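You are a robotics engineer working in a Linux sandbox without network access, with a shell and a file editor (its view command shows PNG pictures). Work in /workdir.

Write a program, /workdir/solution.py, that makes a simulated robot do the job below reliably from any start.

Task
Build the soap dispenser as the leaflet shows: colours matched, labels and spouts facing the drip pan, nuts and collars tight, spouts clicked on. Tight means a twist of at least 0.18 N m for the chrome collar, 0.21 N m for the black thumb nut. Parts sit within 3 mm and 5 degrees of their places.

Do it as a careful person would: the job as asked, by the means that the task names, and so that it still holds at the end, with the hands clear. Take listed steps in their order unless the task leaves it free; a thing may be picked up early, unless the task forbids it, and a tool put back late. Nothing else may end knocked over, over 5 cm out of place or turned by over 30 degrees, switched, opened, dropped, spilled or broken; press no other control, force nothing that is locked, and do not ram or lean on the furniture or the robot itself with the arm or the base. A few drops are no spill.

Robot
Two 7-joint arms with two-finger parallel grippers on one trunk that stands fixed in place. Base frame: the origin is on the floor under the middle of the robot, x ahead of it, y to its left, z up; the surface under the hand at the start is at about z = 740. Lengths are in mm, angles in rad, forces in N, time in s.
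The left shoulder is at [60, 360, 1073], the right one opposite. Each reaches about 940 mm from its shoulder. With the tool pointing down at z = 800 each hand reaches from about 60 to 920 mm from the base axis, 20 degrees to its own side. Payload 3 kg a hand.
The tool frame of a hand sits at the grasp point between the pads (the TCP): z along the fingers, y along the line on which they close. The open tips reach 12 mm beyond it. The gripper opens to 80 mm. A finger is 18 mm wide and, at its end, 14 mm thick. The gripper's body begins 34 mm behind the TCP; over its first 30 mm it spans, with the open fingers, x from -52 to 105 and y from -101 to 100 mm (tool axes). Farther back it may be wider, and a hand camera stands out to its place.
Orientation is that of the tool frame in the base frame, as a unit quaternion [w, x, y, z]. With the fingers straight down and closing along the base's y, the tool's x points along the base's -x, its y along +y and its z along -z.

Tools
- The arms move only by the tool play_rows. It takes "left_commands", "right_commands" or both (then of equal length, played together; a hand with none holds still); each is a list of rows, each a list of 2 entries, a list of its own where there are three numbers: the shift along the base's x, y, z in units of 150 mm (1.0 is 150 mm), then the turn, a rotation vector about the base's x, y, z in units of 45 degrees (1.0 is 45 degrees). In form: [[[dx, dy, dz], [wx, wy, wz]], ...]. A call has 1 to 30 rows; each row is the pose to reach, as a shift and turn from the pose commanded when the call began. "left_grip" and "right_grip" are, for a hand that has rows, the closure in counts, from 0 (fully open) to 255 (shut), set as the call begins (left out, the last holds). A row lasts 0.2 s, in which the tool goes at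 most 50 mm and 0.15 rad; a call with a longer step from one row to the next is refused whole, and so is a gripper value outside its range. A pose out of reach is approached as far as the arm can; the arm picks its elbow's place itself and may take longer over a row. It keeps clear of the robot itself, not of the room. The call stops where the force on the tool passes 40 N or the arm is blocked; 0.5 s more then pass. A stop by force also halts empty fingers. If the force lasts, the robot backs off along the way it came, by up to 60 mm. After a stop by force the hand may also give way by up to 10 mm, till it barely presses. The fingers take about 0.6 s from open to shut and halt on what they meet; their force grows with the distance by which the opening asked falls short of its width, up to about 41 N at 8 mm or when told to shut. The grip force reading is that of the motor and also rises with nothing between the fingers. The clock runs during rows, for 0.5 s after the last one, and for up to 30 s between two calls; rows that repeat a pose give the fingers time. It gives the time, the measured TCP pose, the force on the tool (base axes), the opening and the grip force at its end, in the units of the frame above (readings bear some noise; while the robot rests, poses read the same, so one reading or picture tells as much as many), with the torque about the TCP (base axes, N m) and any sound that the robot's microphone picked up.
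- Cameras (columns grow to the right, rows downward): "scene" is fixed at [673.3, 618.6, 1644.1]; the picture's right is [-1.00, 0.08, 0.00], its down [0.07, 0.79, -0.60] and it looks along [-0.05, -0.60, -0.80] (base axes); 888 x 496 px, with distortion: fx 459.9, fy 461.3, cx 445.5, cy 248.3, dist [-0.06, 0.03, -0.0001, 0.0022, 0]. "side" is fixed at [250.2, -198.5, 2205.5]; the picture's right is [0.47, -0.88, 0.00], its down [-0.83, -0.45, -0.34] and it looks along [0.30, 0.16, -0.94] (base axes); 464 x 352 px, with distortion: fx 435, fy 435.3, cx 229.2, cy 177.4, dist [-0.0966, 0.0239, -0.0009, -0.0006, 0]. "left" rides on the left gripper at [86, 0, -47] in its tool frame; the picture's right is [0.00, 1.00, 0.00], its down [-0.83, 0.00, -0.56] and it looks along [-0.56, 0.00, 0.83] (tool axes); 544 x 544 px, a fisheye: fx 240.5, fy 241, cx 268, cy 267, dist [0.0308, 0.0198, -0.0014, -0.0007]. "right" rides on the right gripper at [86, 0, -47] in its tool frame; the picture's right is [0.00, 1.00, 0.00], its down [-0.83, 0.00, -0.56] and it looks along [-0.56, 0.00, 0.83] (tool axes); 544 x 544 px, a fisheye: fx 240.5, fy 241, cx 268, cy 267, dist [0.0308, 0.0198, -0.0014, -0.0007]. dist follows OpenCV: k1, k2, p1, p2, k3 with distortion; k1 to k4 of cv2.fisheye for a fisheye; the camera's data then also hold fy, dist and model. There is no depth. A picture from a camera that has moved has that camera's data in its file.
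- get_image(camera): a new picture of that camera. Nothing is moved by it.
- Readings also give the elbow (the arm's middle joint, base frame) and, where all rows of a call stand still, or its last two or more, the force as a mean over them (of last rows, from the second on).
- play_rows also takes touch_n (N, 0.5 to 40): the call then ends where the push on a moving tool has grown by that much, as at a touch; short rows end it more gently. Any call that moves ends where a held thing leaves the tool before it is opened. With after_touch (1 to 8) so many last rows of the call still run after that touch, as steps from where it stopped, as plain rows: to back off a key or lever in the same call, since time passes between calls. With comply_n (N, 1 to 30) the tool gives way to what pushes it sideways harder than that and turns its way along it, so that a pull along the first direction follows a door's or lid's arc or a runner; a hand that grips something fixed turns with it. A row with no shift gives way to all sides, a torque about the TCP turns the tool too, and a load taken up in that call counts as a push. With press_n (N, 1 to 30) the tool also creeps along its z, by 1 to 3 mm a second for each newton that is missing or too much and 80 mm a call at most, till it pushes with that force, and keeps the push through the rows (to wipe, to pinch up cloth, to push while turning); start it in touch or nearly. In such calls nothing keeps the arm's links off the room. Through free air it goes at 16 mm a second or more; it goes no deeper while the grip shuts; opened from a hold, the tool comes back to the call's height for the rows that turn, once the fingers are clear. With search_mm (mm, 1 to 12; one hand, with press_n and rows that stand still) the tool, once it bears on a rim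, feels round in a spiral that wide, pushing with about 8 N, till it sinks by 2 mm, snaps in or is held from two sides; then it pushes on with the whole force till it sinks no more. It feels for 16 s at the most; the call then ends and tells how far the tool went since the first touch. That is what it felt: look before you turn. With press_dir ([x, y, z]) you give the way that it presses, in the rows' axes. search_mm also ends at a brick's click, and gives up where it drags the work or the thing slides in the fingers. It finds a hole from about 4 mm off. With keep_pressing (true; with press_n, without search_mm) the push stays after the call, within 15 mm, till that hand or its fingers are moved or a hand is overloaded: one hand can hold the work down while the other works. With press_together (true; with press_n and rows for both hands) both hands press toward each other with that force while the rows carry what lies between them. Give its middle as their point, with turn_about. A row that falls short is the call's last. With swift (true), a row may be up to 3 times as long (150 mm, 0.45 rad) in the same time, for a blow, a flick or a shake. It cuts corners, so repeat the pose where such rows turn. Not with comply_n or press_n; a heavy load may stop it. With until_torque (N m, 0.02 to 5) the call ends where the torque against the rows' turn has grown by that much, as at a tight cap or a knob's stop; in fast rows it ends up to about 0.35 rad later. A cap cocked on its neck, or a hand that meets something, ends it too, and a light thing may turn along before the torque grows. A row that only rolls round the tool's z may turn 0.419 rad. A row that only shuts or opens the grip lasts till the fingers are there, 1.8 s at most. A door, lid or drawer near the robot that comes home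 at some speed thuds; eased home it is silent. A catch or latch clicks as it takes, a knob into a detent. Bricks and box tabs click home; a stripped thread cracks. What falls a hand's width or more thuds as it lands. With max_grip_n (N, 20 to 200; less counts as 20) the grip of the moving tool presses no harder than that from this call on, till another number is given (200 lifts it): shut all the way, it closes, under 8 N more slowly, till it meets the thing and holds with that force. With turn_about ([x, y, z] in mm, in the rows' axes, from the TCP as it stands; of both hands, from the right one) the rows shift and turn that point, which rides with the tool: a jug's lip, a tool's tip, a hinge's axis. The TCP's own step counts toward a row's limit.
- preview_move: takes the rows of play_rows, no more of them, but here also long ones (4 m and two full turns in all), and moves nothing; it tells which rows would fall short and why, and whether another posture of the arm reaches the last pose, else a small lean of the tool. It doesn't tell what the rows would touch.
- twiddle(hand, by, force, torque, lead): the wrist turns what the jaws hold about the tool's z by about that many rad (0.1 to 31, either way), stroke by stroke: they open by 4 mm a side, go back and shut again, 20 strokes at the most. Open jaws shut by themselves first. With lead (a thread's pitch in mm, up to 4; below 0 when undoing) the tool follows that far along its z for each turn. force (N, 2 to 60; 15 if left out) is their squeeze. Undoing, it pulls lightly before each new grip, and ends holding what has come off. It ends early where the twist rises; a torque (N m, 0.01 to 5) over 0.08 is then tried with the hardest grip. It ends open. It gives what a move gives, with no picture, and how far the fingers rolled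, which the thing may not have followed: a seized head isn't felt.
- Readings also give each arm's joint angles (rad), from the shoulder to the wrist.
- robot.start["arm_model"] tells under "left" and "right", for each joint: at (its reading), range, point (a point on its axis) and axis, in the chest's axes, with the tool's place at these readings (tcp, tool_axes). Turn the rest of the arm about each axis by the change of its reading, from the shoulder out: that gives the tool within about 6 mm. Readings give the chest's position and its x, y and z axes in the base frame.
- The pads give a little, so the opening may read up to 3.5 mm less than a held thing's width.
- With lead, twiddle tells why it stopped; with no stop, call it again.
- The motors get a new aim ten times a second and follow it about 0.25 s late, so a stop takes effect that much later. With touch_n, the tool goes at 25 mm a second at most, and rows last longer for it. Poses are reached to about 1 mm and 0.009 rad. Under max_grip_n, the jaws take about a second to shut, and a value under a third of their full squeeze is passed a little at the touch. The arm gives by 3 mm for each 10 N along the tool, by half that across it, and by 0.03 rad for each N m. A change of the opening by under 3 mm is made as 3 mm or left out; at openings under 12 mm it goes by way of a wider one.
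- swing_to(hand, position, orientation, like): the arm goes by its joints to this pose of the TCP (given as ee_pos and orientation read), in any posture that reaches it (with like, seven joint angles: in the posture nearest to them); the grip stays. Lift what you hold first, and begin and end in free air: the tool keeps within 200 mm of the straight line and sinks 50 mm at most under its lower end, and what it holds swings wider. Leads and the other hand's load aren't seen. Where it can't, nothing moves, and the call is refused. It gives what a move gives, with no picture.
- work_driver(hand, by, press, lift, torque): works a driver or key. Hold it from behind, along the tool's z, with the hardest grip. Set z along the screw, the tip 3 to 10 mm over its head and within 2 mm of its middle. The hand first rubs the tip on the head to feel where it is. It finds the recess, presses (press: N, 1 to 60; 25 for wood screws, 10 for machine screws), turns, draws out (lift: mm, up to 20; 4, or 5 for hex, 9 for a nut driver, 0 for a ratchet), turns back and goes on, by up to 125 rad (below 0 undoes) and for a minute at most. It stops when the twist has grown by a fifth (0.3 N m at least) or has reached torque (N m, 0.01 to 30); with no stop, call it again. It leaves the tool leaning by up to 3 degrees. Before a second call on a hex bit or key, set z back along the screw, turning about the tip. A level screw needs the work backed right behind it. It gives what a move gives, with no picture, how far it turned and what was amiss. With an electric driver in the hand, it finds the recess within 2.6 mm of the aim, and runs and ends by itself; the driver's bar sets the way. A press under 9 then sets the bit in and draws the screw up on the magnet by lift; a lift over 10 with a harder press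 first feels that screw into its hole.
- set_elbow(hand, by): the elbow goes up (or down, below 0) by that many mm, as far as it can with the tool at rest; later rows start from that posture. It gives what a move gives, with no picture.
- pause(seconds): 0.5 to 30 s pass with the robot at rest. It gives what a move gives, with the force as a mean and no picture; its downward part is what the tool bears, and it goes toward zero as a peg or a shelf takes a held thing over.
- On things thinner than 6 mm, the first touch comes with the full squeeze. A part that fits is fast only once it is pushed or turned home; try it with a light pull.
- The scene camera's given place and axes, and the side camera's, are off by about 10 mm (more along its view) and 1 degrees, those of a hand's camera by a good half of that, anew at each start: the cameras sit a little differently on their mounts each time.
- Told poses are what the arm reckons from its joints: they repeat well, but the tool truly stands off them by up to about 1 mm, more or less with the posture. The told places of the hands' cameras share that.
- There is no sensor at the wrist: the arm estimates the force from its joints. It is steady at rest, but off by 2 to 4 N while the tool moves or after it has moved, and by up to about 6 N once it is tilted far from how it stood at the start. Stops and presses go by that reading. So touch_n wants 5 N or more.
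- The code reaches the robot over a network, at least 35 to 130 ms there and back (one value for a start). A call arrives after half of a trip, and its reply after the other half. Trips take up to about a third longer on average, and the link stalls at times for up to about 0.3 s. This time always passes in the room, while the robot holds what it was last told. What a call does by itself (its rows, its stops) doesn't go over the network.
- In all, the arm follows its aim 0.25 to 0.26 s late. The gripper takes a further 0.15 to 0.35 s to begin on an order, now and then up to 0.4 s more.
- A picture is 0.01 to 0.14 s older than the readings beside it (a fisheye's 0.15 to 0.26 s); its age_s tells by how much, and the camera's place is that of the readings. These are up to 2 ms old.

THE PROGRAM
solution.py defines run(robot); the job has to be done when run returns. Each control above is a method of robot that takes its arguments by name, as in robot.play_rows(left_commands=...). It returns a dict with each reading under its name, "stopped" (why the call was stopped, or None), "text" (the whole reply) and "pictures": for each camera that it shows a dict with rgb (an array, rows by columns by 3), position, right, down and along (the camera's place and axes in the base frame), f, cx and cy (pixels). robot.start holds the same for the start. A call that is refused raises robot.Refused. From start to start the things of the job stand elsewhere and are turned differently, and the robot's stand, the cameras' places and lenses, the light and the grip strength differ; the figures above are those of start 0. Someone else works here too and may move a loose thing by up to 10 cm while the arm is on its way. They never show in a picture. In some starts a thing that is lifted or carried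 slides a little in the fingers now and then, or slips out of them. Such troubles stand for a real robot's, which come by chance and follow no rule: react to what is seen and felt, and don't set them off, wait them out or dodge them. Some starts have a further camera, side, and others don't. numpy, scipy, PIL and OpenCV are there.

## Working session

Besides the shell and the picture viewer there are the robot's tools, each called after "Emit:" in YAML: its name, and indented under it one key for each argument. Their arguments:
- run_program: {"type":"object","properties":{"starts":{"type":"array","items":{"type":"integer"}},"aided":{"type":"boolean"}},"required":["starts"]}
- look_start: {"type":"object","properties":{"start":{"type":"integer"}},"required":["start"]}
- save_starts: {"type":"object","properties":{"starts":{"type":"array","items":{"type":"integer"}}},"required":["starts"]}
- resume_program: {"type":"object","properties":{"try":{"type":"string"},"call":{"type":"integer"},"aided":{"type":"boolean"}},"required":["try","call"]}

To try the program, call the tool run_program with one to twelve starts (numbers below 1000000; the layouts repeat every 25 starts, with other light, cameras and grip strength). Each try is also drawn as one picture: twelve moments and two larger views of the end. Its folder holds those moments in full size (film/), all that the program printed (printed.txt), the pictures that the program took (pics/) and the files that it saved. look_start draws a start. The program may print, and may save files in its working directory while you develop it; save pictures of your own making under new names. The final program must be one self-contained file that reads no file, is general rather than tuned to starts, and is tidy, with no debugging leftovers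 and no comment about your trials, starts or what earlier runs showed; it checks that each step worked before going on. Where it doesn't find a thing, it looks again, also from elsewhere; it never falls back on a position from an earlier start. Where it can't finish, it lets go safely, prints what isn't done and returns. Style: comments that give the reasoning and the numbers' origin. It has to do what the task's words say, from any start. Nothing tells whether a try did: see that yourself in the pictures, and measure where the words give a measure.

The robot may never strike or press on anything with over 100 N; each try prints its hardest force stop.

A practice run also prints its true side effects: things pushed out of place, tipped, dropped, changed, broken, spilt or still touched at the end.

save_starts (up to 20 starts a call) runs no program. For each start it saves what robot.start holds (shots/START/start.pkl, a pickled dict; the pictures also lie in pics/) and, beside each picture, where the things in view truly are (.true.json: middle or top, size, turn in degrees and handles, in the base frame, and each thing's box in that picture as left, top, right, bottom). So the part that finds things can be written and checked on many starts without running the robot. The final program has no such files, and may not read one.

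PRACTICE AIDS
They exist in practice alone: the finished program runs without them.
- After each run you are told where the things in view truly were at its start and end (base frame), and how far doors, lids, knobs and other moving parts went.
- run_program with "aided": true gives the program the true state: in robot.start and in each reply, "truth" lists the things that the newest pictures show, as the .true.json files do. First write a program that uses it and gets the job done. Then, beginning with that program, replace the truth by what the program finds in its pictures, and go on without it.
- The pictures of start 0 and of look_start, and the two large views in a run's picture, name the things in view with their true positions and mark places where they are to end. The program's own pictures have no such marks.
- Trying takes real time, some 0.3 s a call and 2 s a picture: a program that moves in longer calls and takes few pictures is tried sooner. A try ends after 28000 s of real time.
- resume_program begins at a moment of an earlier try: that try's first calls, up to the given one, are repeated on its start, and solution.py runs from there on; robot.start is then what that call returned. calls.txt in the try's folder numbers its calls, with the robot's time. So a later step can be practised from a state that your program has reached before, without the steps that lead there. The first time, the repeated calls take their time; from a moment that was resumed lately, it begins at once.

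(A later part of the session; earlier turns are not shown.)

```bash
cd /workdir && cat src/30_vision.py src/32_search.py
```

```text
# --------------------------------------------------------------------------------------------
# Seeing: pictures of the hand cameras, and fitting models to the edges in them.
# --------------------------------------------------------------------------------------------

# Hue (degrees), how far from it still counts, and the least saturation.
HUES = {"teal": (178, 24, 0.16), "orange": (28, 13, 0.36), "green": (128, 27, 0.22), "purple": (272, 35, 0.2)}
TONES = [*HUES, "black"]


def sample(image, uv):
    uv = np.asarray(uv, np.float32)
    return cv2.remap(image, uv[..., 0], uv[..., 1], cv2.INTER_LINEAR)


class Camera:
    """What is learnt about a hand's camera: how it sits on its mount, how far its arm stands off
    the told poses, and its colour cast."""

    def __init__(self):
        self.nominal, self.mount, self.drift, self.whites = None, np.eye(4), np.eye(4), []

    def balance(self, rgb):
        """Scale the colours so that the table, the largest pale thing in view, is a neutral 180."""
        pixels = rgb[::6, ::6].reshape(-1, 3).astype(np.float32)
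        pale = pixels[pixels.min(1) > np.percentile(pixels.min(1), 88)]
        if len(self.whites) < 9:                                 # close-ups show too little table
            self.whites.append(np.median(pale, axis=0))
        return rgb * (180 / np.median(self.whites, axis=0)).astype(np.float32)


class View:
    """One picture of a fisheye camera."""

    def __init__(self, picture, camera, tool, gap):
        # The camera is rigid with the tool, so its place follows from the tool's: the fingers and
        # what they hold then always stand at the same place in the picture.
        if camera.nominal is None:
            axes = Rotation.from_matrix(np.transpose([picture[k] for k in ("right", "down", "along")]))
            camera.nominal = inverse(tool) @ pose(picture["position"], axes.as_matrix())
        self.told, self.camera = tool @ camera.nominal, camera
        self.focal, self.centre = np.array([picture["f"], picture["fy"]]), np.array([picture["cx"], picture["cy"]])
        self.dist = [*picture["dist"][::-1], 1]
        self.tool, self.hand = tool, hand_solids(gap).only(slice(0, 5)).at(tool)
        self.image = cv2.GaussianBlur(camera.balance(picture["rgb"]), (0, 0), 0.6)
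        # Most of a picture is smooth, so the median step between pixels is the grain.
        middle = self.image[100:300, 100:440]
        self.grain = max(float(np.median(np.linalg.norm(np.diff(middle, axis=0), axis=-1))), 1.5)
        hue, saturation, value = cv2.split(cv2.cvtColor(cv2.GaussianBlur(self.image, (0, 0), 0.8), cv2.COLOR_RGB2HSV))
        tones = [np.clip((spread - np.abs(wrap(hue - middle))) / 8 + 0.5, 0, 1)
                 * np.clip((saturation - least) / 0.1 + 0.5, 0, 1) * np.clip(value / 15 - 1, 0, 1)
                 for middle, spread, least in HUES.values()]
        tones.append(np.clip((85 - value) / 25, 0, 1) * np.clip((0.35 - saturation) / 0.1, 0, 1))
        self.tones = {name: (255 * t).astype(np.uint8) for name, t in zip(TONES, tones)}

    def moved(self, tool):
        """The same camera with its open hand at another pose, to tell what it would see there."""
        view = copy.copy(self)
        view.told, view.hand = tool @ self.camera.nominal, hand_solids(80).only(slice(0, 5)).at(tool)
        return view

    @property
    def T(self):
        return self.camera.drift @ self.told @ self.camera.mount

    @property
    def eye(self):
        return self.T[:3, 3]

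    def project(self, points):
        c = place(inverse(self.T), points)
        r = np.hypot(c[..., 0], c[..., 1]) + 1e-9
        angle = np.arctan2(r, c[..., 2])
        scale = angle * np.polyval(self.dist, np.minimum(angle, 1.6) ** 2) / r
        return c[..., :2] * scale[..., None] * self.focal + self.centre

    def rays(self, uv):
        """Sight lines in the camera's own axes."""
        q = (uv - self.centre) / self.focal
        angle = bent = np.linalg.norm(q, axis=-1, keepdims=True) + 1e-12
        for _ in range(6):
            angle = bent / np.polyval(self.dist, angle ** 2)
        return np.concatenate([q * np.sin(angle) / bent, np.cos(angle)], -1)

    def sees(self, points, margin=1.5):
        """Which points lie inside the picture's circle and are not behind the hand."""
        uv = self.project(points)
        size = np.array(self.image.shape[1::-1])
        inside = (np.linalg.norm(uv - self.centre, axis=-1) < 1.18 * self.focal[0]) & ((uv > 5) & (uv < size - 6)).all(-1)
        inside[inside] = ~self.hand.hide(points[inside], self.eye, margin)
        return inside

    def contour(self, shape, T, others):
        """The shape's visible edge points, with their pixels, directions there and outward normals.
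        The other solids may hide it; None says that nothing does, not even the hand."""
        points, tangent, outward, outline, _ = shape.contour(T, self.eye)
        keep = np.ones(len(points), bool)
        if others is not None:
            keep = self.sees(points)
            keep[keep] = ~(shape.solids.at(T) + others).hide(points[keep], self.eye)
        points, uv = points[keep], self.project(points[keep])
        along = self.project(points + 0.3 * tangent[keep]) - uv
        # An edge seen end on has many points in few pixels: they count for less.
        weight = np.minimum(np.linalg.norm(along, axis=1) / 0.3, 1)
        along = unit(along)
        across = np.stack([-along[:, 1], along[:, 0]], 1)
        across[((self.project(points + 0.3 * outward[keep]) - uv) * across).sum(1) < 0] *= -1
        return points, uv, along, across, outline[keep], weight

    def match(self, shape, T, others, reach, tone=None):
        """Look across each model edge for an edge in the picture, within reach (pixels).

        Returns the model points, the planes through the eye and the edges found (as normals in
        the camera's axes), and weights. With a tone, only edges where that tone ends count.
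        """
        points, uv, along, across, outline, weight = self.contour(shape, T, others)
        if not len(points):
            return points, points, weight
        steps = np.arange(-reach - 1, reach + 1.01, 0.5)
        image = self.image if tone is None else self.tones[tone]
        profile = sum(sample(image, uv[:, None] + across[:, None] * steps[:, None] + k * along[:, None])
                      .astype(np.float32) for k in (-1.5, 0, 1.5)) / 3
        fall = profile[:, :-2] - profile[:, 2:]
        slope = np.linalg.norm(fall, axis=-1) / self.grain if tone is None else fall * outline[:, None] / 8
        peak = (slope[:, 1:-1] >= slope[:, 2:]) & (slope[:, 1:-1] > slope[:, :-2]) & (slope[:, 1:-1] > 1.5)
        merit = peak * np.clip(slope[:, 1:-1], 0, 16) ** 0.7 * np.exp(-0.5 * (steps[2:-2] / (0.6 * reach)) ** 2)
        i = np.flatnonzero(peak.any(1))
        j = merit[i].argmax(1) + 1
        before, at, after = slope[i, j - 1], slope[i, j], slope[i, j + 1]
        found = uv[i] + across[i] * (steps[j + 1] + 0.25 * (before - after) / (before - 2 * at + after - 1e-6))[:, None]
        planes = unit(np.cross(self.rays(found), self.rays(found + 0.5 * along[i])))
        return points[i], planes, weight[i] * np.minimum(at / 6, 1)

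    def residuals(self, points, planes):
        """Pixels between model points and the edges found, and how these change with a small
        screw motion of the points in the base frame, and of the camera in its own."""
        local = place(inverse(self.T), points)
        normal = planes * self.focal[0] / np.linalg.norm(local, axis=1, keepdims=True)
        world = normal @ self.T[:3, :3].T
        return (local * normal).sum(1), np.hstack([world, np.cross(points, world)]), -np.hstack([normal, np.cross(local, normal)])

    def evidence(self, shape, T, others, tone=None):
        """How well the picture bears the shape out: (sum of agreement, sum of weights).

        An edge that runs the model's way counts up to +1, one across it -1, so that clutter gives 0.
        """
        points, uv, along, across, outline, weight = self.contour(shape, T, others)
        if not len(points):
            return 0.0, 0.0
        spots = uv[:, None] + across[:, None] * np.array([-0.6, 0, 0.6])[:, None]
        a, b = (((sample(self.image, spots + 0.7 * d[:, None]) - sample(self.image, spots - 0.7 * d[:, None])) ** 2)
                .sum(-1).mean(-1) for d in (across, along))
        agreement = (a - b) / (a + b + (4 * self.grain) ** 2)
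        if tone:
            inside = sample(self.tones[tone], uv[:, None] + across[:, None] * np.array([-2.5, -1.2, 2.0])[:, None]) / 255
            agreement *= np.where(outline, inside[:, :2].max(1), inside.max(1))
        weight = weight * (200 / np.linalg.norm(points - self.eye, axis=1)) ** 2
        return float(agreement @ weight), float(weight.sum())


def robust_step(residual, slopes, weight, prior, offset, scale):
    """The step that best removes the residuals, with outliers set aside and a prior held to."""
    step = np.zeros(len(offset))
    for _ in range(5):
        w = weight / (1 + ((residual + slopes @ step) / scale) ** 2) ** 2
        step = -np.linalg.solve(slopes.T @ (slopes * w[:, None]) + prior, slopes.T @ (w * residual) + prior @ offset)
    return step


def lever(frame):
    """Turns a small screw motion in the frame's axes, about its origin, into one in the base frame."""
    R, p = frame[:3, :3], frame[:3, 3]
    return np.block([[R, np.cross(p, R.T).T], [np.zeros((3, 3)), R]])


def stiffness(doubt):
    """The prior for doubts given in mm and degrees."""
    return np.diag(1 / np.r_[doubt[:3], np.radians(doubt[3:])] ** 2)


def fit(shape, T, views, others, doubt, frame=None, reaches=(5, 4, 3, 2, 1.5), tone=None):
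    """Refine a pose. The doubt in it is given along and about the axes of the frame."""
    frame = shift(T[:3, 3]) if frame is None else frame
    moved = np.eye(4)
    for reach in reaches:
        now = frame @ moved @ inverse(frame) @ T
        rows = []
        for view in views:
            points, planes, weight = view.match(shape, now, others, reach, tone)
            residual, slopes, _ = view.residuals(points, planes)
            rows.append((residual, slopes @ lever(frame), weight))
        moved = screw(robust_step(*map(np.concatenate, zip(*rows)), stiffness(doubt), unscrew(moved), 0.3 * reach)) @ moved
    return frame @ moved @ inverse(frame) @ T


def calibrate(views, things, others, reaches, tone=None, mounts=True):
    """Fit the cameras' mounts and the arms' drifts together with the places of things that lie flat."""
    cameras = list({view.camera: None for view in views})
    n, m = len(things), len(cameras)
    # The task puts a hand's camera about 6 mm and half a degree off, and the tool 1 mm.
    doubts = ([(50, 50, 1e-3, 1e-3, 1e-3, 20)] * n + [(3, 3, 3, 0.3, 0.3, 0.3)] * m
              + [(0.3, 0.3, 0.3, 0.02, 0.02, 0.02)] * m)
    prior = np.diag(np.concatenate([np.diag(stiffness(d)) for d in doubts]))
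    middle = shift(things[0].T[:3, 3])
    for reach in reaches:
        rows = []
        for (k, thing), view in itertools.product(enumerate(things), views):
            points, planes, weight = view.match(thing.shape, thing.T, others(thing), reach, tone)
            residual, by_motion, by_mount = view.residuals(points, planes)
            slopes, c = np.zeros((len(points), n + 2 * m, 6)), cameras.index(view.camera)
            slopes[:, k] = by_motion @ lever(shift(thing.T[:3, 3]))
            slopes[:, n + c], slopes[:, n + m + c] = by_mount * mounts, -by_motion @ lever(middle)
            rows.append((residual, slopes.reshape(-1, 6 * len(doubts)), weight))
        so_far = ([np.zeros(6)] * n + [unscrew(c.mount) * mounts for c in cameras]
                  + [unscrew(inverse(middle) @ c.drift @ middle) for c in cameras])
        steps = robust_step(*map(np.concatenate, zip(*rows)), prior, np.concatenate(so_far), 0.3 * reach)
        steps = [screw(step) for step in steps.reshape(-1, 6)]
        for thing, step in zip(things, steps):
            thing.T = about(thing.T[:3, 3], step) @ thing.T
        for c, camera in enumerate(cameras):
            camera.mount = camera.mount @ steps[n + c]
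            camera.drift = about(middle[:3, 3], steps[n + m + c]) @ camera.drift


def centre_on_pads(camera, views):
    """Correct a camera's place by its view of the pads, which the arm's own errors don't touch."""
    shifts = []
    for view in views:
        if view.camera is camera:
            tool = camera.drift @ view.tool
            seen = fit(pads_shape(), tool, [view], None, (3, 3, 3, 1e-3, 1e-3, 1e-3), reaches=(8, 6, 4, 3, 2))
            shifts.append((tool - seen)[:3, 3] @ view.T[:3, :3])
    camera.mount = camera.mount @ shift(np.median(shifts, axis=0))


class Relief:
    """The height of the topmost solid over each square millimetre of the table."""

    LOW, SIZE = np.array([380, -900]), np.array([800, 1700])

    def __init__(self, solids, under=None):
        self.z = np.zeros(self.SIZE, np.float32) if under is None else under.copy()
        for k, (frame, half) in enumerate(zip(solids.frames, solids.halves)):
            span = np.abs(frame[:2, :3]) @ half + 1
            x, y = (np.arange(*np.clip([int(c - s - low), int(c + s - low) + 2], 0, size))
                    for c, s, low, size in zip(frame[:2, 3], span, self.LOW, self.SIZE))
            if len(x) and len(y):
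                cells = self.z[x[0]:x[-1] + 1, y[0]:y[-1] + 1]
                tops = np.stack(np.meshgrid(x + self.LOW[0], y + self.LOW[1], [2000.0], indexing="ij"), -1).reshape(-1, 3)
                enter, leave = solids.only([k]).cut(tops, tops - 2000 * Z, 0)
                np.maximum(cells, np.where(enter < leave, 2000 * (1 - enter), 0).reshape(cells.shape), out=cells)
        self.widened = {0: self.z}

    def at(self, points, margin=0):
        """The greatest height within the margin of each point."""
        if margin not in self.widened:
            self.widened[margin] = cv2.dilate(self.z, cv2.getStructuringElement(cv2.MORPH_ELLIPSE, (2 * margin + 1,) * 2))
        x, y = (np.clip(points[..., k] - self.LOW[k] + 0.5, 0, self.SIZE[k] - 1).astype(np.int32) for k in (0, 1))
        return self.widened[margin][x, y]


class Layers:
    """The views laid onto surfaces at given heights over the ground, to find things by their top view.

    An edge that truly lies at such a height falls on the same cells in all views, and others don't.
    A cell holds the edge's strength and its doubled direction as a complex number.
    """

    STEP = 2.0

    def __init__(self, views, low, high, ground):
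        self.views, self.low, self.levels = views, np.array(low, float), {}
        self.cells = np.stack(np.meshgrid(*(np.arange(a, b, self.STEP) for a, b in zip(low, high)), [0.0], indexing="ij"), -1)[:, :, 0]
        self.cells[..., 2] = ground(self.cells)
        z = self.cells[..., 2].astype(np.float32)
        self.even = cv2.morphologyEx(z, cv2.MORPH_GRADIENT, np.ones((3, 3))) < 3

    def level(self, height, tone):
        if height not in self.levels:
            size = self.cells.shape[:2]
            edges, tones, total = np.zeros(size, np.complex64), np.zeros((len(TONES), *size), np.float32), np.zeros(size, np.float32)
            for view in self.views:
                first, last = (np.clip((view.eye[:2] + d - self.low) / self.STEP, 0, size).astype(int) for d in ((-480, -380), (480, 380)))
                if (last - first).min() < 8:
                    continue
                window = np.s_[first[0]:last[0], first[1]:last[1]]
                points = self.cells[window] + height * Z
                few = points[2::4, 2::4]
                distance = np.linalg.norm(view.eye - few, axis=-1)
                weight = view.sees(few.reshape(-1, 3), 4).reshape(distance.shape) * (200 * np.maximum(view.eye[2] - few[..., 2], 0) / distance ** 2) ** 2
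                weight = cv2.resize(weight.astype(np.float32), points.shape[1::-1])
                uv = view.project(points).astype(np.float32)
                image = sample(view.image, uv)
                gx, gy = cv2.Sobel(image, -1, 0, 1, scale=0.25), cv2.Sobel(image, -1, 1, 0, scale=0.25)
                xx, yy, xy = (cv2.transform(a * b, np.ones((1, 3))) for a, b in ((gx, gx), (gy, gy), (gx, gy)))
                edges[window] += weight * (xx - yy + 2j * xy) / (xx + yy + (8 * view.grain) ** 2)
                for k, name in enumerate(TONES):
                    tones[k][window] += weight * sample(view.tones[name], uv)
                total[window] += weight
            total += 0.1
            self.levels[height] = edges * self.even / total, (tones / total).astype(np.uint8)
        edges, tones = self.levels[height]
        if tone:
            edges = edges * cv2.dilate(tones[TONES.index(tone)], np.ones((5, 5))) / np.float32(255)
        return [cv2.GaussianBlur(np.ascontiguousarray(c), (0, 0), 0.6) for c in (edges.real, edges.imag)]

    def find(self, shape, rest, yaws, tone, count, allowed=True):
        """The best places for a shape that rests so, as (score, pose), best first."""
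        eye = np.array([3.0, 2.0, 1e4])
        points, tangent, *_ = shape.contour(rest, eye)
        keep = (np.abs(tangent[:, 2]) < 0.5) & ~shape.solids.at(rest).hide(points, eye)
        every = max(1, keep.sum() // 50)
        points, tangent = points[keep][::every], tangent[keep][::every]
        middle = (points.min(0) + points.max(0)) / 2 * [1, 1, 0]
        # Heights are put in steps of 4 mm, and only the five commonest are used.
        heights = 4 * np.round(points[:, 2] / 4)
        values, counts = np.unique(heights, return_counts=True)
        values = values[np.argsort(-counts)[:5]]
        heights = values[np.abs(heights[:, None] - values).argmin(1)]
        pad = int(np.linalg.norm((points - middle)[:, :2], axis=1).max() / self.STEP) + 2
        maps = {h: [np.pad(c, pad) for c in self.level(h, tone)] for h in values}
        n, m = self.even.shape
        best, best_yaw = np.zeros((n, m), np.float32), np.zeros((n, m), np.float32)
        for yaw in yaws:
            score = np.zeros((n, m), np.float32)
            cells = np.round(place(turn(Z, yaw), points - middle)[:, :2] / self.STEP).astype(int) + pad
            for (i, j), angle, h in zip(cells, 2 * (np.arctan2(tangent[:, 1], tangent[:, 0]) + np.radians(yaw)), heights):
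                for layer, factor in zip(maps[h], (-np.cos(angle), -np.sin(angle))):
                    cv2.scaleAdd(layer[i:i + n, j:j + m], factor / len(cells), score, score)
            best_yaw[score > best] = yaw
            np.maximum(best, score, out=best)
        peaks = np.argwhere((best == cv2.dilate(best, np.ones((9, 9)))) & (best > 0.04) & allowed)
        peaks = peaks[np.argsort(-best[tuple(peaks.T)])[:count]]
        floor = ndimage.median_filter(self.cells[..., 2], 3)
        return [(float(best[i, j]), shift(*self.cells[i, j, :2], floor[i, j]) @ turn(Z, best_yaw[i, j]) @ shift(-middle) @ rest)
                for i, j in peaks]


def triangulate(views):
    """Points of print and other texture that two of the views both show."""
    sift, points = cv2.SIFT_create(contrastThreshold=0.02), [np.zeros((0, 3))]
    found = [(view, *sift.detectAndCompute(np.clip(view.image.mean(-1), 0, 255).astype(np.uint8), None)) for view in views]
    for (a, spots_a, marks_a), (b, spots_b, marks_b) in itertools.combinations(found, 2):
        pairs = [m for m, second in cv2.BFMatcher().knnMatch(marks_a, marks_b, 2) if m.distance < 0.8 * second.distance]
        ray_a = a.rays(np.reshape([spots_a[m.queryIdx].pt for m in pairs], (-1, 2))) @ a.T[:3, :3].T
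        ray_b = b.rays(np.reshape([spots_b[m.trainIdx].pt for m in pairs], (-1, 2))) @ b.T[:3, :3].T
        normal, between_eyes = np.cross(ray_a, ray_b), b.eye - a.eye
        sine = np.linalg.norm(normal, axis=1) + 1e-9
        depth = (np.cross(between_eyes, ray_b) * normal).sum(1) / sine ** 2
        # Sight lines have to meet, at a fair angle, and beyond the fingers.
        good = (np.abs(normal @ between_eyes) < 1.5 * sine) & (sine > 0.14) & (depth > 130)
        points.append(a.eye + (ray_a * depth[:, None])[good])
    return np.concatenate(points)
```

```bash
cd /workdir && cat src/34_world.py src/40_arm.py
```

```text
# --------------------------------------------------------------------------------------------
# The robot's picture of the bench: which part is where.
# --------------------------------------------------------------------------------------------

# Doubts for fit(), in mm and degrees along and about x, y and z.
FLAT = (6, 6, 0.1, 0.05, 0.05, 8)          # it lies flat and may only have slid
FREE = (6, 6, 4, 6, 6, 8)
SNUG = (1.2, 1.2, 0.3, 0.3, 0.3, 1.5)      # it sits in its place, which leaves it a little play


class Part:
    def __init__(self, kind, colour=None, y=0.0):
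        self.kind, self.shape, self.y = KINDS[kind], KINDS[kind].shape, y
        self.tone = colour or self.kind.tone
        self.name = f"{colour} {kind}" if colour else kind
        self.T = None                      # its pose; None while that isn't known
        self.last = None                   # where it was last known to be
        self.host = self.on_host = None    # the part that it goes on, and its place in that one's frame
        self.placed = self.tight = False
        self.thread = THREADS[kind].sink if kind in THREADS else 0.0
        self.inspected = False             # whether it was seen from close by, from several sides
        self.misses = []                   # tool poses with which it was not got hold of
        self.faces = None                  # while a flask's label isn't found: what was seen of each face

    def find(self, T):
        self.T, self.faces = T, np.zeros((4, 2)) if self.kind.name == "flask" else None

    def lose(self):
        self.last, self.T = self.last if self.T is None else self.T, None
        self.placed, self.inspected, self.misses = False, False, []

    @property
    def done(self):
        return self.placed and (self.tight or not self.thread)

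    @property
    def seat(self):
        """Its place; until it is tight, on top of its thread."""
        host = self.host.T if self.host.placed else self.host.seat
        return host @ self.on_host @ shift(0, 0, 0 if self.tight else self.thread)

    @property
    def sits(self):
        """Whether it is in its place as nearly as pictures tell; a thread may still be undone."""
        seat, fold = self.seat, self.kind.fold
        x, y, z = place(inverse(seat), self.T[:3, 3])
        yaw = wrap(fold * heading((inverse(seat) @ self.T)[:3, 0])) / max(fold, 1)
        return self.upright and np.hypot(x, y) < 2.5 and -2.5 - self.thread * (not self.tight) < z < 2.5 and abs(yaw) < 4 and self.faces is None

    @property
    def upright(self):
        return self.T[2, 2] > np.cos(np.radians(4))

    @property
    def middle(self):
        return place(self.T, self.kind.middle)

    @property
    def solids(self):
        return self.shape.solids.at(self.T)


class World:
    def __init__(self):
        self.mat = types.SimpleNamespace(shape=mat_shape(), T=None)
        self.bench = bench_shape().solids
        self.leaflet, self.base, self.pan, self.grid, self.bar = map(Part, ("leaflet", "base", "pan", "grid", "bar"))
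        self.tiles, self.flasks, self.spouts = ([Part(kind, colour, y) for colour, y in POCKETS.items()]
                                                for kind in ("tile", "flask", "spout"))
        self.pumps, self.collars = ([Part(kind) for _ in POCKETS] for kind in ("pump", "collar"))
        self.nuts = [Part("nut"), Part("nut")]
        # In the order in which they are looked for: what is easy to tell comes first.
        self.parts = [self.base, self.bar, self.leaflet, *self.tiles, *self.pumps, *self.flasks, self.pan,
                      self.grid, *self.spouts, *self.nuts, *self.collars]
        self.reliefs = {}

    def known(self, *without):
        return [part for part in self.parts if part.T is not None and part not in without]

    def solids(self, *without):
        return sum((part.solids for part in self.known(*without)), self.bench.at(self.mat.T))

    def relief(self, *without):
        """The relief of all that is known; that of the bench and the last one made are kept."""
        key = b"".join(part.T.tobytes() for part in self.known(*without))
        if self.reliefs.get("key") != key:
            if self.reliefs.get("mat") is not self.mat.T:
                self.reliefs.update(mat=self.mat.T, bench=Relief(self.bench.at(self.mat.T)).z)
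            loose = sum((part.solids for part in self.known(*without)), Solids())
            self.reliefs.update(key=key, all=Relief(loose, self.reliefs["bench"]))
        return self.reliefs["all"]

    def ground(self, *without):
        """The height on which a thing may rest at given points: the relief without its thin walls."""
        level = cv2.morphologyEx(self.relief(*without).z, cv2.MORPH_OPEN, np.ones((11, 11)))
        return Relief(Solids(), np.maximum(level, TABLE)).at

    def best_views(self, part, T, views, count=6):
        """The views that show a part at this pose largest."""
        others, points = self.solids(part), place(T, part.shape.edges[::len(part.shape.edges) // 12 + 1, :3])
        worth = [(view.sees(points) & ~others.hide(points, view.eye, -1)).mean()
                 / np.linalg.norm(points.mean(0) - view.eye) ** 2 for view in views]
        return [views[k] for k in np.argsort(worth)[::-1][:count] if worth[k] > 0.1 * max(worth)]

    def witness(self, part, T, views):
        """From 0 for no sign of a part at this pose to 1 for every edge in its place; and how much
        of its edges is in view, in points as seen from 200 mm."""
        others = self.solids(part)
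        agreement, weight = np.sum([(0, 0)] + [view.evidence(part.shape, T, others, part.tone) for view in views], axis=0)
        return agreement / (weight + 3), weight

    def evidence(self, part, T, views):
        return self.witness(part, T, views)[0]

    def refine(self, part, T, views, doubt, reaches=(5, 4, 3, 2, 1.5), axes=np.eye(3)):
        """Fit a part from a guess some mm off. Gives (evidence, pose)."""
        others = self.solids(part)
        if part.tone in HUES and doubt[0] > 3:                   # the edge of a colour is found from farther off
            T = fit(part.shape, T, views, others, doubt, pose(place(T, part.kind.middle), axes), (14, 10, 7), part.tone)
        T = fit(part.shape, T, views, others, doubt, pose(place(T, part.kind.middle), axes), reaches)
        return self.evidence(part, T, views), T

    def move(self, part, T):
        """Note that a part has moved, with all that sits on it."""
        for other in self.known():
            if other.placed and other.host is part:
                self.move(other, T @ inverse(part.T) @ other.T)
        part.T = T

    def label_shares(self, flask, views):
        """For each face of a flask: how much of the label's place was seen in its colour, and at all."""
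        shares, others = np.zeros((4, 2)), self.solids(flask)
        for k, view in itertools.product(range(4), views):
            face = flask.T @ turn(Z, 90 * k)
            points = place(face, LABEL)
            sight = view.eye - points.mean(0)
            square_on = -face[:3, 0] @ unit(sight)
            if square_on > 0.25:
                weight = (view.sees(points) & ~others.hide(points, view.eye, 3)) * square_on * 200 ** 2 / (sight @ sight)
                shares[k] += np.mean(weight * sample(view.tones[flask.tone], view.project(points)[None])[0] / 255), weight.mean()
        return shares

    def find_label(self, flask, views):
        """Turn a flask's pose to put the label at its -x, once that is seen or three faces are seen bare."""
        flask.faces += self.label_shares(flask, views)
        coloured, weight = flask.faces.T
        # A label shows under a sixth of the flask's colour; a bare face, even with glare, over a quarter.
        share = np.where(weight > 0.08, coloured / (weight + 1e-9), 0.23)
        if share.min() < 0.2 or (share > 0.26).sum() == 3:
            flask.T, flask.faces = flask.T @ turn(Z, 90 * share.argmin()), None

    def examine(self, part, T, views, ground):
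        """Fit a part as lying flat and, on uneven ground, also as leaning. Gives (evidence, pose)."""
        skin, middle = place(T, part.kind.skin), place(T, part.kind.middle)
        heights = ground(middle + (skin - middle) * 1.2)
        heights = heights[heights < skin[:, 2].min() + 25]
        if not len(heights):
            return 0.0, T
        results = [self.refine_resting(part, shift(0, 0, z - skin[:, 2].min()) @ T, views, ground, FLAT)
                   for z in {np.percentile(heights, share, method="nearest") for share in (30, 70)}]
        if np.ptp(heights) > 3:
            results.append(self.refine_resting(part, settle(part.kind, T, ground), views, ground))
        return max(results, key=lambda result: result[0])

    def refine_resting(self, part, T, views, ground, doubt=FREE):
        """Fit a part that has to end on the ground, neither over nor in it, and leaning by under 50
        degrees. A fit that is free in all six ways has to do a little better than a flat one."""
        evidence, T = self.refine(part, T, views, doubt)
        skin = place(T, part.kind.skin)
        floating = abs(np.percentile(skin[:, 2] - ground(skin), 2))
        toppled = part.kind.nearest_rest(T)[2, :3] @ T[2, :3] < 0.64
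        return evidence - 0.02 * (doubt is FREE) - 0.03 * max(floating - 2, 0) - toppled, T

    def polish(self, part, evidence, T, views, ground):
        """A fit can catch on the wrong edges: try again from around it while that helps."""
        for _ in range(3):
            rest = part.kind.nearest_rest(T)
            R, middle = T @ inverse(rest), place(T, part.kind.middle)
            along, across = np.ptp(place(rest, part.kind.skin), axis=0)[:2] / 12 + 4
            hops = [shift(k * along, 0, 0) for k in (1, -1)] + [shift(0, k * across, 0) for k in (1, -1)]
            if part.kind.looks or rest[2, 2] < 0.9:
                hops += [turn(Z, k * min(25, 800 / part.kind.radius)) for k in (1, -1)]
            level = shift(middle) @ swing(R[:3, 2], Z) @ pose(axes=R[:3, :3])
            results = [self.examine(part, level @ hop @ pose(axes=rest[:3, :3]) @ shift(-part.kind.middle), views, ground)
                       for hop in hops]
            if R[2, 2] < 0.99:
                results += [self.refine_resting(part, about(middle, turn(axis, k)) @ T, views, ground)
                            for axis in (X, Y) for k in (0, 10, -10)]
            best = max(results, key=lambda result: result[0])
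            if best[0] < evidence + 0.015:
                break
            evidence, T = best
        return evidence, T

    def search(self, parts, views, low, high):
        """Look for lost parts between two corners (x, y); those that are found get their pose."""
        ground = self.ground()
        flat = Layers(views, low, high, ground)
        # A part that leans on a step has its foot on the lower ground beside it.
        lowest = lambda cells: ndimage.minimum_filter(ground(cells), 29)
        stepped = Layers(views, low, high, lowest)
        by_a_step = np.ptp([f(flat.cells[..., 2], 15) for f in (ndimage.minimum_filter, ndimage.maximum_filter)], axis=0) > 3
        for part in parts:
            kind, results = part.kind, []
            if part.last is not None and part.host and part.host.placed and (near := self.best_views(part, part.seat, views)):
                evidence, T = self.refine(part, part.seat, near, FREE)
                if evidence > kind.seen + 0.1:                   # it is in its place, or caught on it
                    part.find(T)
                    continue

            def consider(layers, rest, count, fitter, allowed=True):
                span = 360 if rest[2, 2] ** 2 < 0.99 else 360 / kind.looks if kind.looks else 1
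                # The turn between two tries moves the part's end by under two cells.
                yaws = np.arange(0, span, min(200 / kind.radius, 12))
                seeds = [seed for seed in layers.find(part.shape, rest, yaws, part.tone, 14, allowed)
                         if not self.collides(part, seed[1], 0.12)]
                for score, T in seeds[:count]:
                    near = self.best_views(part, T, views)
                    if near and score > 0.4 * seeds[0][0]:
                        evidence, T = fitter(part, T, near, ground)
                        if not self.collides(part, T):
                            # It is likeliest upright, and not on top of something else.
                            perched = place(T, kind.skin)[:, 2].min() > TABLE + MAT + 3
                            results.append((evidence - 0.03 * (1 - T[2, 2]) - 0.12 * perched, T, near))
                results.sort(key=lambda result: -result[0])

            if part.last is not None and (near := self.best_views(part, part.last, views)):
                evidence, T = self.refine_resting(part, part.last, near, ground)
                results += [] if self.collides(part, T) else [(evidence, T, near)]
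            for rest in kind.rests[0 if kind.stands else 1:]:
                consider(flat, rest, 4 if rest[2, 2] > 0.9 else 2, self.examine)
            if kind.radius < 45 and (not results or results[0][0] < kind.seen + 0.15):
                for degrees, axis in itertools.product((22, 44, 66), (X, -X, Y, -Y) if kind.looks else (X,)):
                    consider(stepped, kind.resting(turn(axis, degrees)), 2, self.refine_resting, by_a_step)
            if results and results[0][0] > 0.5 * kind.seen:
                evidence, T = self.polish(part, *results[0], ground)
                if evidence > kind.seen:
                    part.find(T)

    def collides(self, part, T, share=0.04):
        """Whether more than a share of a part at this pose would be inside others, or it is off the table."""
        bench = self.bench.at(self.mat.T)
        others = sum((other.solids for other in self.known(part)), bench.only(slice(2, None)))
        skin = place(T, part.kind.skin[::len(part.kind.skin) // 150 + 1])
        on_table = bench.only([0]).distance(np.r_[skin.mean(0)[:2], TABLE - 1][None])[0] < 0
        distance = others.distance(skin)
        middles = np.reshape([other.middle for other in self.known(part)], (-1, 3))
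        swallows = (part.shape.solids.at(T).distance(middles) < -4).any()
        return not on_table or swallows or (distance < -1).mean() > share or (distance < 1).mean() > 0.4 + share

    def find_mat(self, views):
        """Roughly, as the place where a teal rectangle of its size fits best. Gives how well, up to 1."""
        cells = np.stack(np.meshgrid(np.arange(350, 1250, 5.0), np.arange(-950, 950, 5.0), [TABLE + MAT], indexing="ij"), -1)[:, :, 0]
        teal, total = np.zeros((2, *cells.shape[:2]), np.float32)
        for view in views:
            weight = view.sees(cells.reshape(-1, 3), 4).reshape(total.shape) * (400 / np.linalg.norm(cells - view.eye, axis=-1)) ** 4
            teal, total = teal + weight * sample(view.tones["teal"], view.project(cells)) / 255, total + weight
        teal, best = (teal / (total + 0.003)).astype(np.float32), 0
        patch = np.stack(np.meshgrid(*[np.arange(-460, 461, 5.0)] * 2, [-1], indexing="ij"), -1).reshape(-1, 3)
        for yaw in range(-15, 16, 3):
            distance = self.mat.shape.solids.at(turn(Z, yaw)).distance(patch).reshape(185, 185)
            # Teal counts most just inside the rim, and against it just outside.
            pattern = np.where(distance < 0, 1 + 2 * (distance > -25), -3 * (distance < 25))
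            score = cv2.filter2D(teal, -1, (pattern / pattern[distance < 0].sum()).astype(np.float32), borderType=cv2.BORDER_CONSTANT)
            if score.max() > best:
                best, self.mat.T = score.max(), shift(cells.reshape(-1, 3)[score.argmax()]) @ turn(Z, yaw)
        return best

    def find_leaflet(self, views):
        """Its print, slid down the slope to the table, falls on the line of its foot."""
        behind = place(self.mat.T, (260, 0, 80))
        views = [view for view in views if np.linalg.norm(view.project(behind) - view.centre) < 190]
        x, y, z = place(inverse(self.mat.T), triangulate(views)).T
        foot = x - (z + MAT) / np.tan(np.radians(60))
        keep = (foot > 150) & (foot < 300) & (z > 10) & (np.abs(y) < 400)
        if keep.sum() > 20:
            slope, at_middle = siegelslopes(foot[keep], y[keep])
            middle = np.percentile(y[keep & (np.abs(foot - slope * y - at_middle) < 4)], [1, 99]).mean()
            self.leaflet.T = self.mat.T @ shift(at_middle + slope * middle, middle, -MAT) @ turn(Z, -np.degrees(np.arctan(slope)))


def settle(kind, T, ground):
    """Let a part down onto uneven ground: tip it, with its top kept in place, while its middle sinks."""
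    skin = kind.skin[::len(kind.skin) // 400 + 1]
    top = place(T, kind.middle)
    top[2] = place(T, skin)[:, 2].max()
    for limit in (0.15, 0.15, 0.08, 0.03):
        points = place(T, skin)
        arm, room = points - points.mean(0), points[:, 2] - ground(points)
        keep = room > -12                  # what is higher than that stands beside it, not under it
        if not keep.any():
            break
        sink, *tip = linprog([1, 0, 0], -np.c_[room * 0 + 1, arm[:, 1], -arm[:, 0]][keep], room[keep],
                             bounds=[(None, None), (-limit, limit), (-limit, limit)]).x
        T = about(np.r_[top[:2], points[:, 2].mean()] if limit < 0.1 else top, screw(np.r_[0, 0, 0, tip, 0])) @ T
        T = shift(0, 0, points[:, 2].mean() + sink - place(T, skin)[:, 2].mean()) @ T
    return T


# --------------------------------------------------------------------------------------------
# The arms.
# --------------------------------------------------------------------------------------------

DOWN = turn(Y, 180)          # fingers straight down, the camera on the robot's side
ROW_MM, ROW_DEG, ROWS = 48.0, 8.3, 30      # a little under play_rows' 50 mm and 0.15 rad


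def tool_at(position, yaw=0.0, pointing=-Z):
    """A tool pose: turned by yaw about the vertical, then leaned to point the given way."""
    return shift(position) @ swing(-Z, pointing) @ turn(Z, yaw) @ DOWN


def leaning(degrees, towards):
    """The direction that leans from straight down by so much, towards the given heading."""
    a, b = np.radians([degrees, towards])
    return np.array([np.sin(a) * np.cos(b), np.sin(a) * np.sin(b), -np.cos(a)])


def between(A, B, step=ROW_MM, angle=ROW_DEG):
    """Poses on the straight way from A (left out) to B."""
    distance, degrees = apart(A, B)
    n = max(1, int(np.ceil(max(distance / step, degrees / angle))))
    way = np.r_[B[:3, 3] - A[:3, 3], rotation_vector(B @ inverse(A))]
    return [about(A[:3, 3], screw(way * k / n)) @ A for k in range(1, n + 1)]


class Arm:
    """One arm: what it can reach, and its moves. All arms share the latest readings."""

    # From arm_model: shoulder to elbow and elbow to wrist, the wrist's offset from the tool's
    # axis, how far behind the TCP that is, and the forearm's slant against its own joint axis.
    UPPER, FORE, OFFSET, BEHIND, SLANT = 326.6, 392.8, 88.0, 207.0, 12.1

    def __init__(self, robot, readings, name, model):
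        self.robot, self.readings, self.name = robot, readings, name
        self.side = 1 if name == "left" else -1
        self.shoulder = np.add(readings["chest position"], model["point"][1])
        self.last_joint = np.array(model["range"][6])
        self.camera = Camera()
        self.view = None                   # its camera's latest picture
        self.part = self.hold = None       # what it holds, and that part's pose in the tool's frame
        self.width = 0.0                   # of that part, between the pads

    def read(self, key):
        return self.readings[f"{self.name}_{key}"]

    @property
    def told(self):
        w, *v = self.read("orientation")
        return pose(self.read("ee_pos"), Rotation.from_quat([*v, w]).as_matrix())

    @property
    def pose(self):
        return self.camera.drift @ self.told

    @property
    def gap(self):
        return self.read("finger_gap")

    @property
    def holding(self):
        """The opening may read 3.5 mm under a held thing's width; empty jaws shut to 0."""
        return max(self.width - 4.5, 0.8) < self.gap < self.width + 2.5 and self.read("finger_force") > 8

    def twist(self, T):
        """The tool's yaw against the arm's own plane, which the last joint has to make up."""
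        x, z = T[..., :3, 0], T[..., :3, 2]
        level = x - (x[..., 2:] / (z[..., 2:] - 1.000001)) * (z - Z)
        out = T[..., :3, 3] - self.BEHIND * z - self.shoulder
        degrees = np.degrees(np.arctan2(-level[..., 1], -level[..., 0]) - np.arctan2(out[..., 1], out[..., 0]))
        middle = self.side * np.degrees(self.last_joint.mean())
        return middle + wrap(degrees - middle)

    def posture(self, T):
        """For tool poses: mm of reach to spare, degrees to spare at the wrist, the wrist's place."""
        z = T[..., :3, 2]
        out = T[..., :3, 3] - self.BEHIND * z - self.shoulder
        across = out - z * (out * z).sum(-1, keepdims=True)
        wrist = out - self.OFFSET * unit(across)
        span = np.linalg.norm(wrist, axis=-1)
        spare = self.UPPER + self.FORE - span
        cosine = (span ** 2 + self.FORE ** 2 - self.UPPER ** 2) / (2 * span * self.FORE)
        forearm = np.degrees(np.arcsin(wrist[..., 2] / span) - np.arccos(np.clip(cosine, -1, 1))) - self.SLANT
        pitch = np.degrees(np.arctan2(z[..., 2], (z * unit(out * [1, 1, 0])).sum(-1)))
        pitch = np.where(pitch > 0, pitch - 360, pitch)
        lean = np.degrees(np.arccos(np.clip(-z[..., 2], -1, 1)))
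        # A lean is partly made by the forearm's roll, which uses up some of the last joint's range.
        half = np.degrees(np.ptp(self.last_joint)) / 2
        roll = half - np.abs(self.twist(T) - self.side * np.degrees(self.last_joint.mean())) - 0.3 * lean
        # The sixth joint lets the tool point up to 33 degrees beyond the forearm.
        return spare, np.minimum(roll, 33 - (pitch - forearm)), wrist + self.shoulder

    def reaches(self, T, spare=3.5):
        """Within 15 degrees of a joint's end the arm starts to give up position for turn."""
        length, degrees, _ = self.posture(T)
        return (length >= spare) & (degrees >= 15)

    def drawn_in(self, T, spare=3.5):
        """The pose, moved towards the shoulder as far as it takes to bring it within reach."""
        for _ in range(3):
            T = shift(unit((self.shoulder - T[:3, 3]) * [1, 1, 0]) * max(spare - self.posture(T)[0], 0)) @ T
        return T

    def sweep(self, A, B):
        """Poses from A (left out) to B through free air: the long way round where the wrist needs
        it, and drawn in towards the shoulder where the straight way is out of reach."""
        twists = self.twist(A), self.twist(B)
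        n = max(1, np.linalg.norm(B[:3, 3] - A[:3, 3]) / ROW_MM, abs(twists[1] - twists[0]) / 20,
                angle_between(A[:3, 2], B[:3, 2]) / 10)
        share = np.linspace(0, 1, 4 * int(np.ceil(n)) + 1)
        wanted = min(12, self.posture(A)[0], self.posture(B)[0])
        fine = [A]
        for s in share[1:-1]:
            T = tool_at(A[:3, 3] * (1 - s) + B[:3, 3] * s, 0, A[:3, 2] * (1 - s) + B[:3, 2] * s)
            fine.append(self.drawn_in(T @ turn(Z, self.twist(T) - twists[0] * (1 - s) - twists[1] * s), wanted))
        return self.pace(fine + [B])

    @staticmethod
    def pace(fine):
        """Rows as long as are allowed, evenly along a finely given way."""
        steps = [apart(A, B) for A, B in zip(fine, fine[1:])]
        time = np.cumsum([0] + [max(d / ROW_MM, a / ROW_DEG, 1e-9) for d, a in steps])
        rows = []
        for t in np.linspace(0, time[-1], int(np.ceil(time[-1])) + 1)[1:]:
            k = min(np.searchsorted(time, t), len(time) - 1)
            A, B = fine[k - 1], fine[k]
            way = np.r_[B[:3, 3] - A[:3, 3], rotation_vector(B @ inverse(A))]
            rows.append(about(A[:3, 3], screw(way * (t - time[k - 1]) / (time[k] - time[k - 1]))) @ A)
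        return rows

    def play(self, poses, gap=None, **options):
        """Go through the poses. Returns why the arm stopped, or None. The rows are reckoned from the
        measured pose, which takes out what the arm fell short by; under load its aim stays ahead."""
        origin, heard = self.pose, []
        for first in range(0, len(poses), ROWS):
            batch = poses[first:first + ROWS]
            rows = [[((T[:3, 3] - origin[:3, 3]) / 150).tolist(),
                     (rotation_vector(T @ inverse(origin)) / (np.pi / 4)).tolist()] for T in batch]
            if gap is not None:
                options[self.name + "_grip"] = int(round(255 * (1 - gap / 80)))
            reply = self.robot.play_rows(**{self.name + "_commands": rows}, **options)
            heard.append(reply.get("heard") or "")
            self.readings.update(reply, heard=" ".join(heard))
            if reply["stopped"]:
                return reply["stopped"]
            origin = batch[-1]
        return None

    def line(self, T, step=ROW_MM, rest=0, **options):
        return self.play(between(self.pose, T, step) + [T] * rest, **options)

    def roll(self, degrees, step, pitch, **options):
        """Turn clockwise about the vertical, sinking with a thread. No error in the pose is taken
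        out: against a part that is held, that would drag the base along."""
        start, angles = self.pose, np.linspace(0, degrees, int(np.ceil(abs(degrees) / step)) + 1)[1:]
        return self.play([shift(0, 0, -pitch * a / 360) @ about(start[:3, 3], turn(Z, -a)) @ start for a in angles], **options)

    def grip(self, gap):
        return self.play([self.pose], gap=gap)
```

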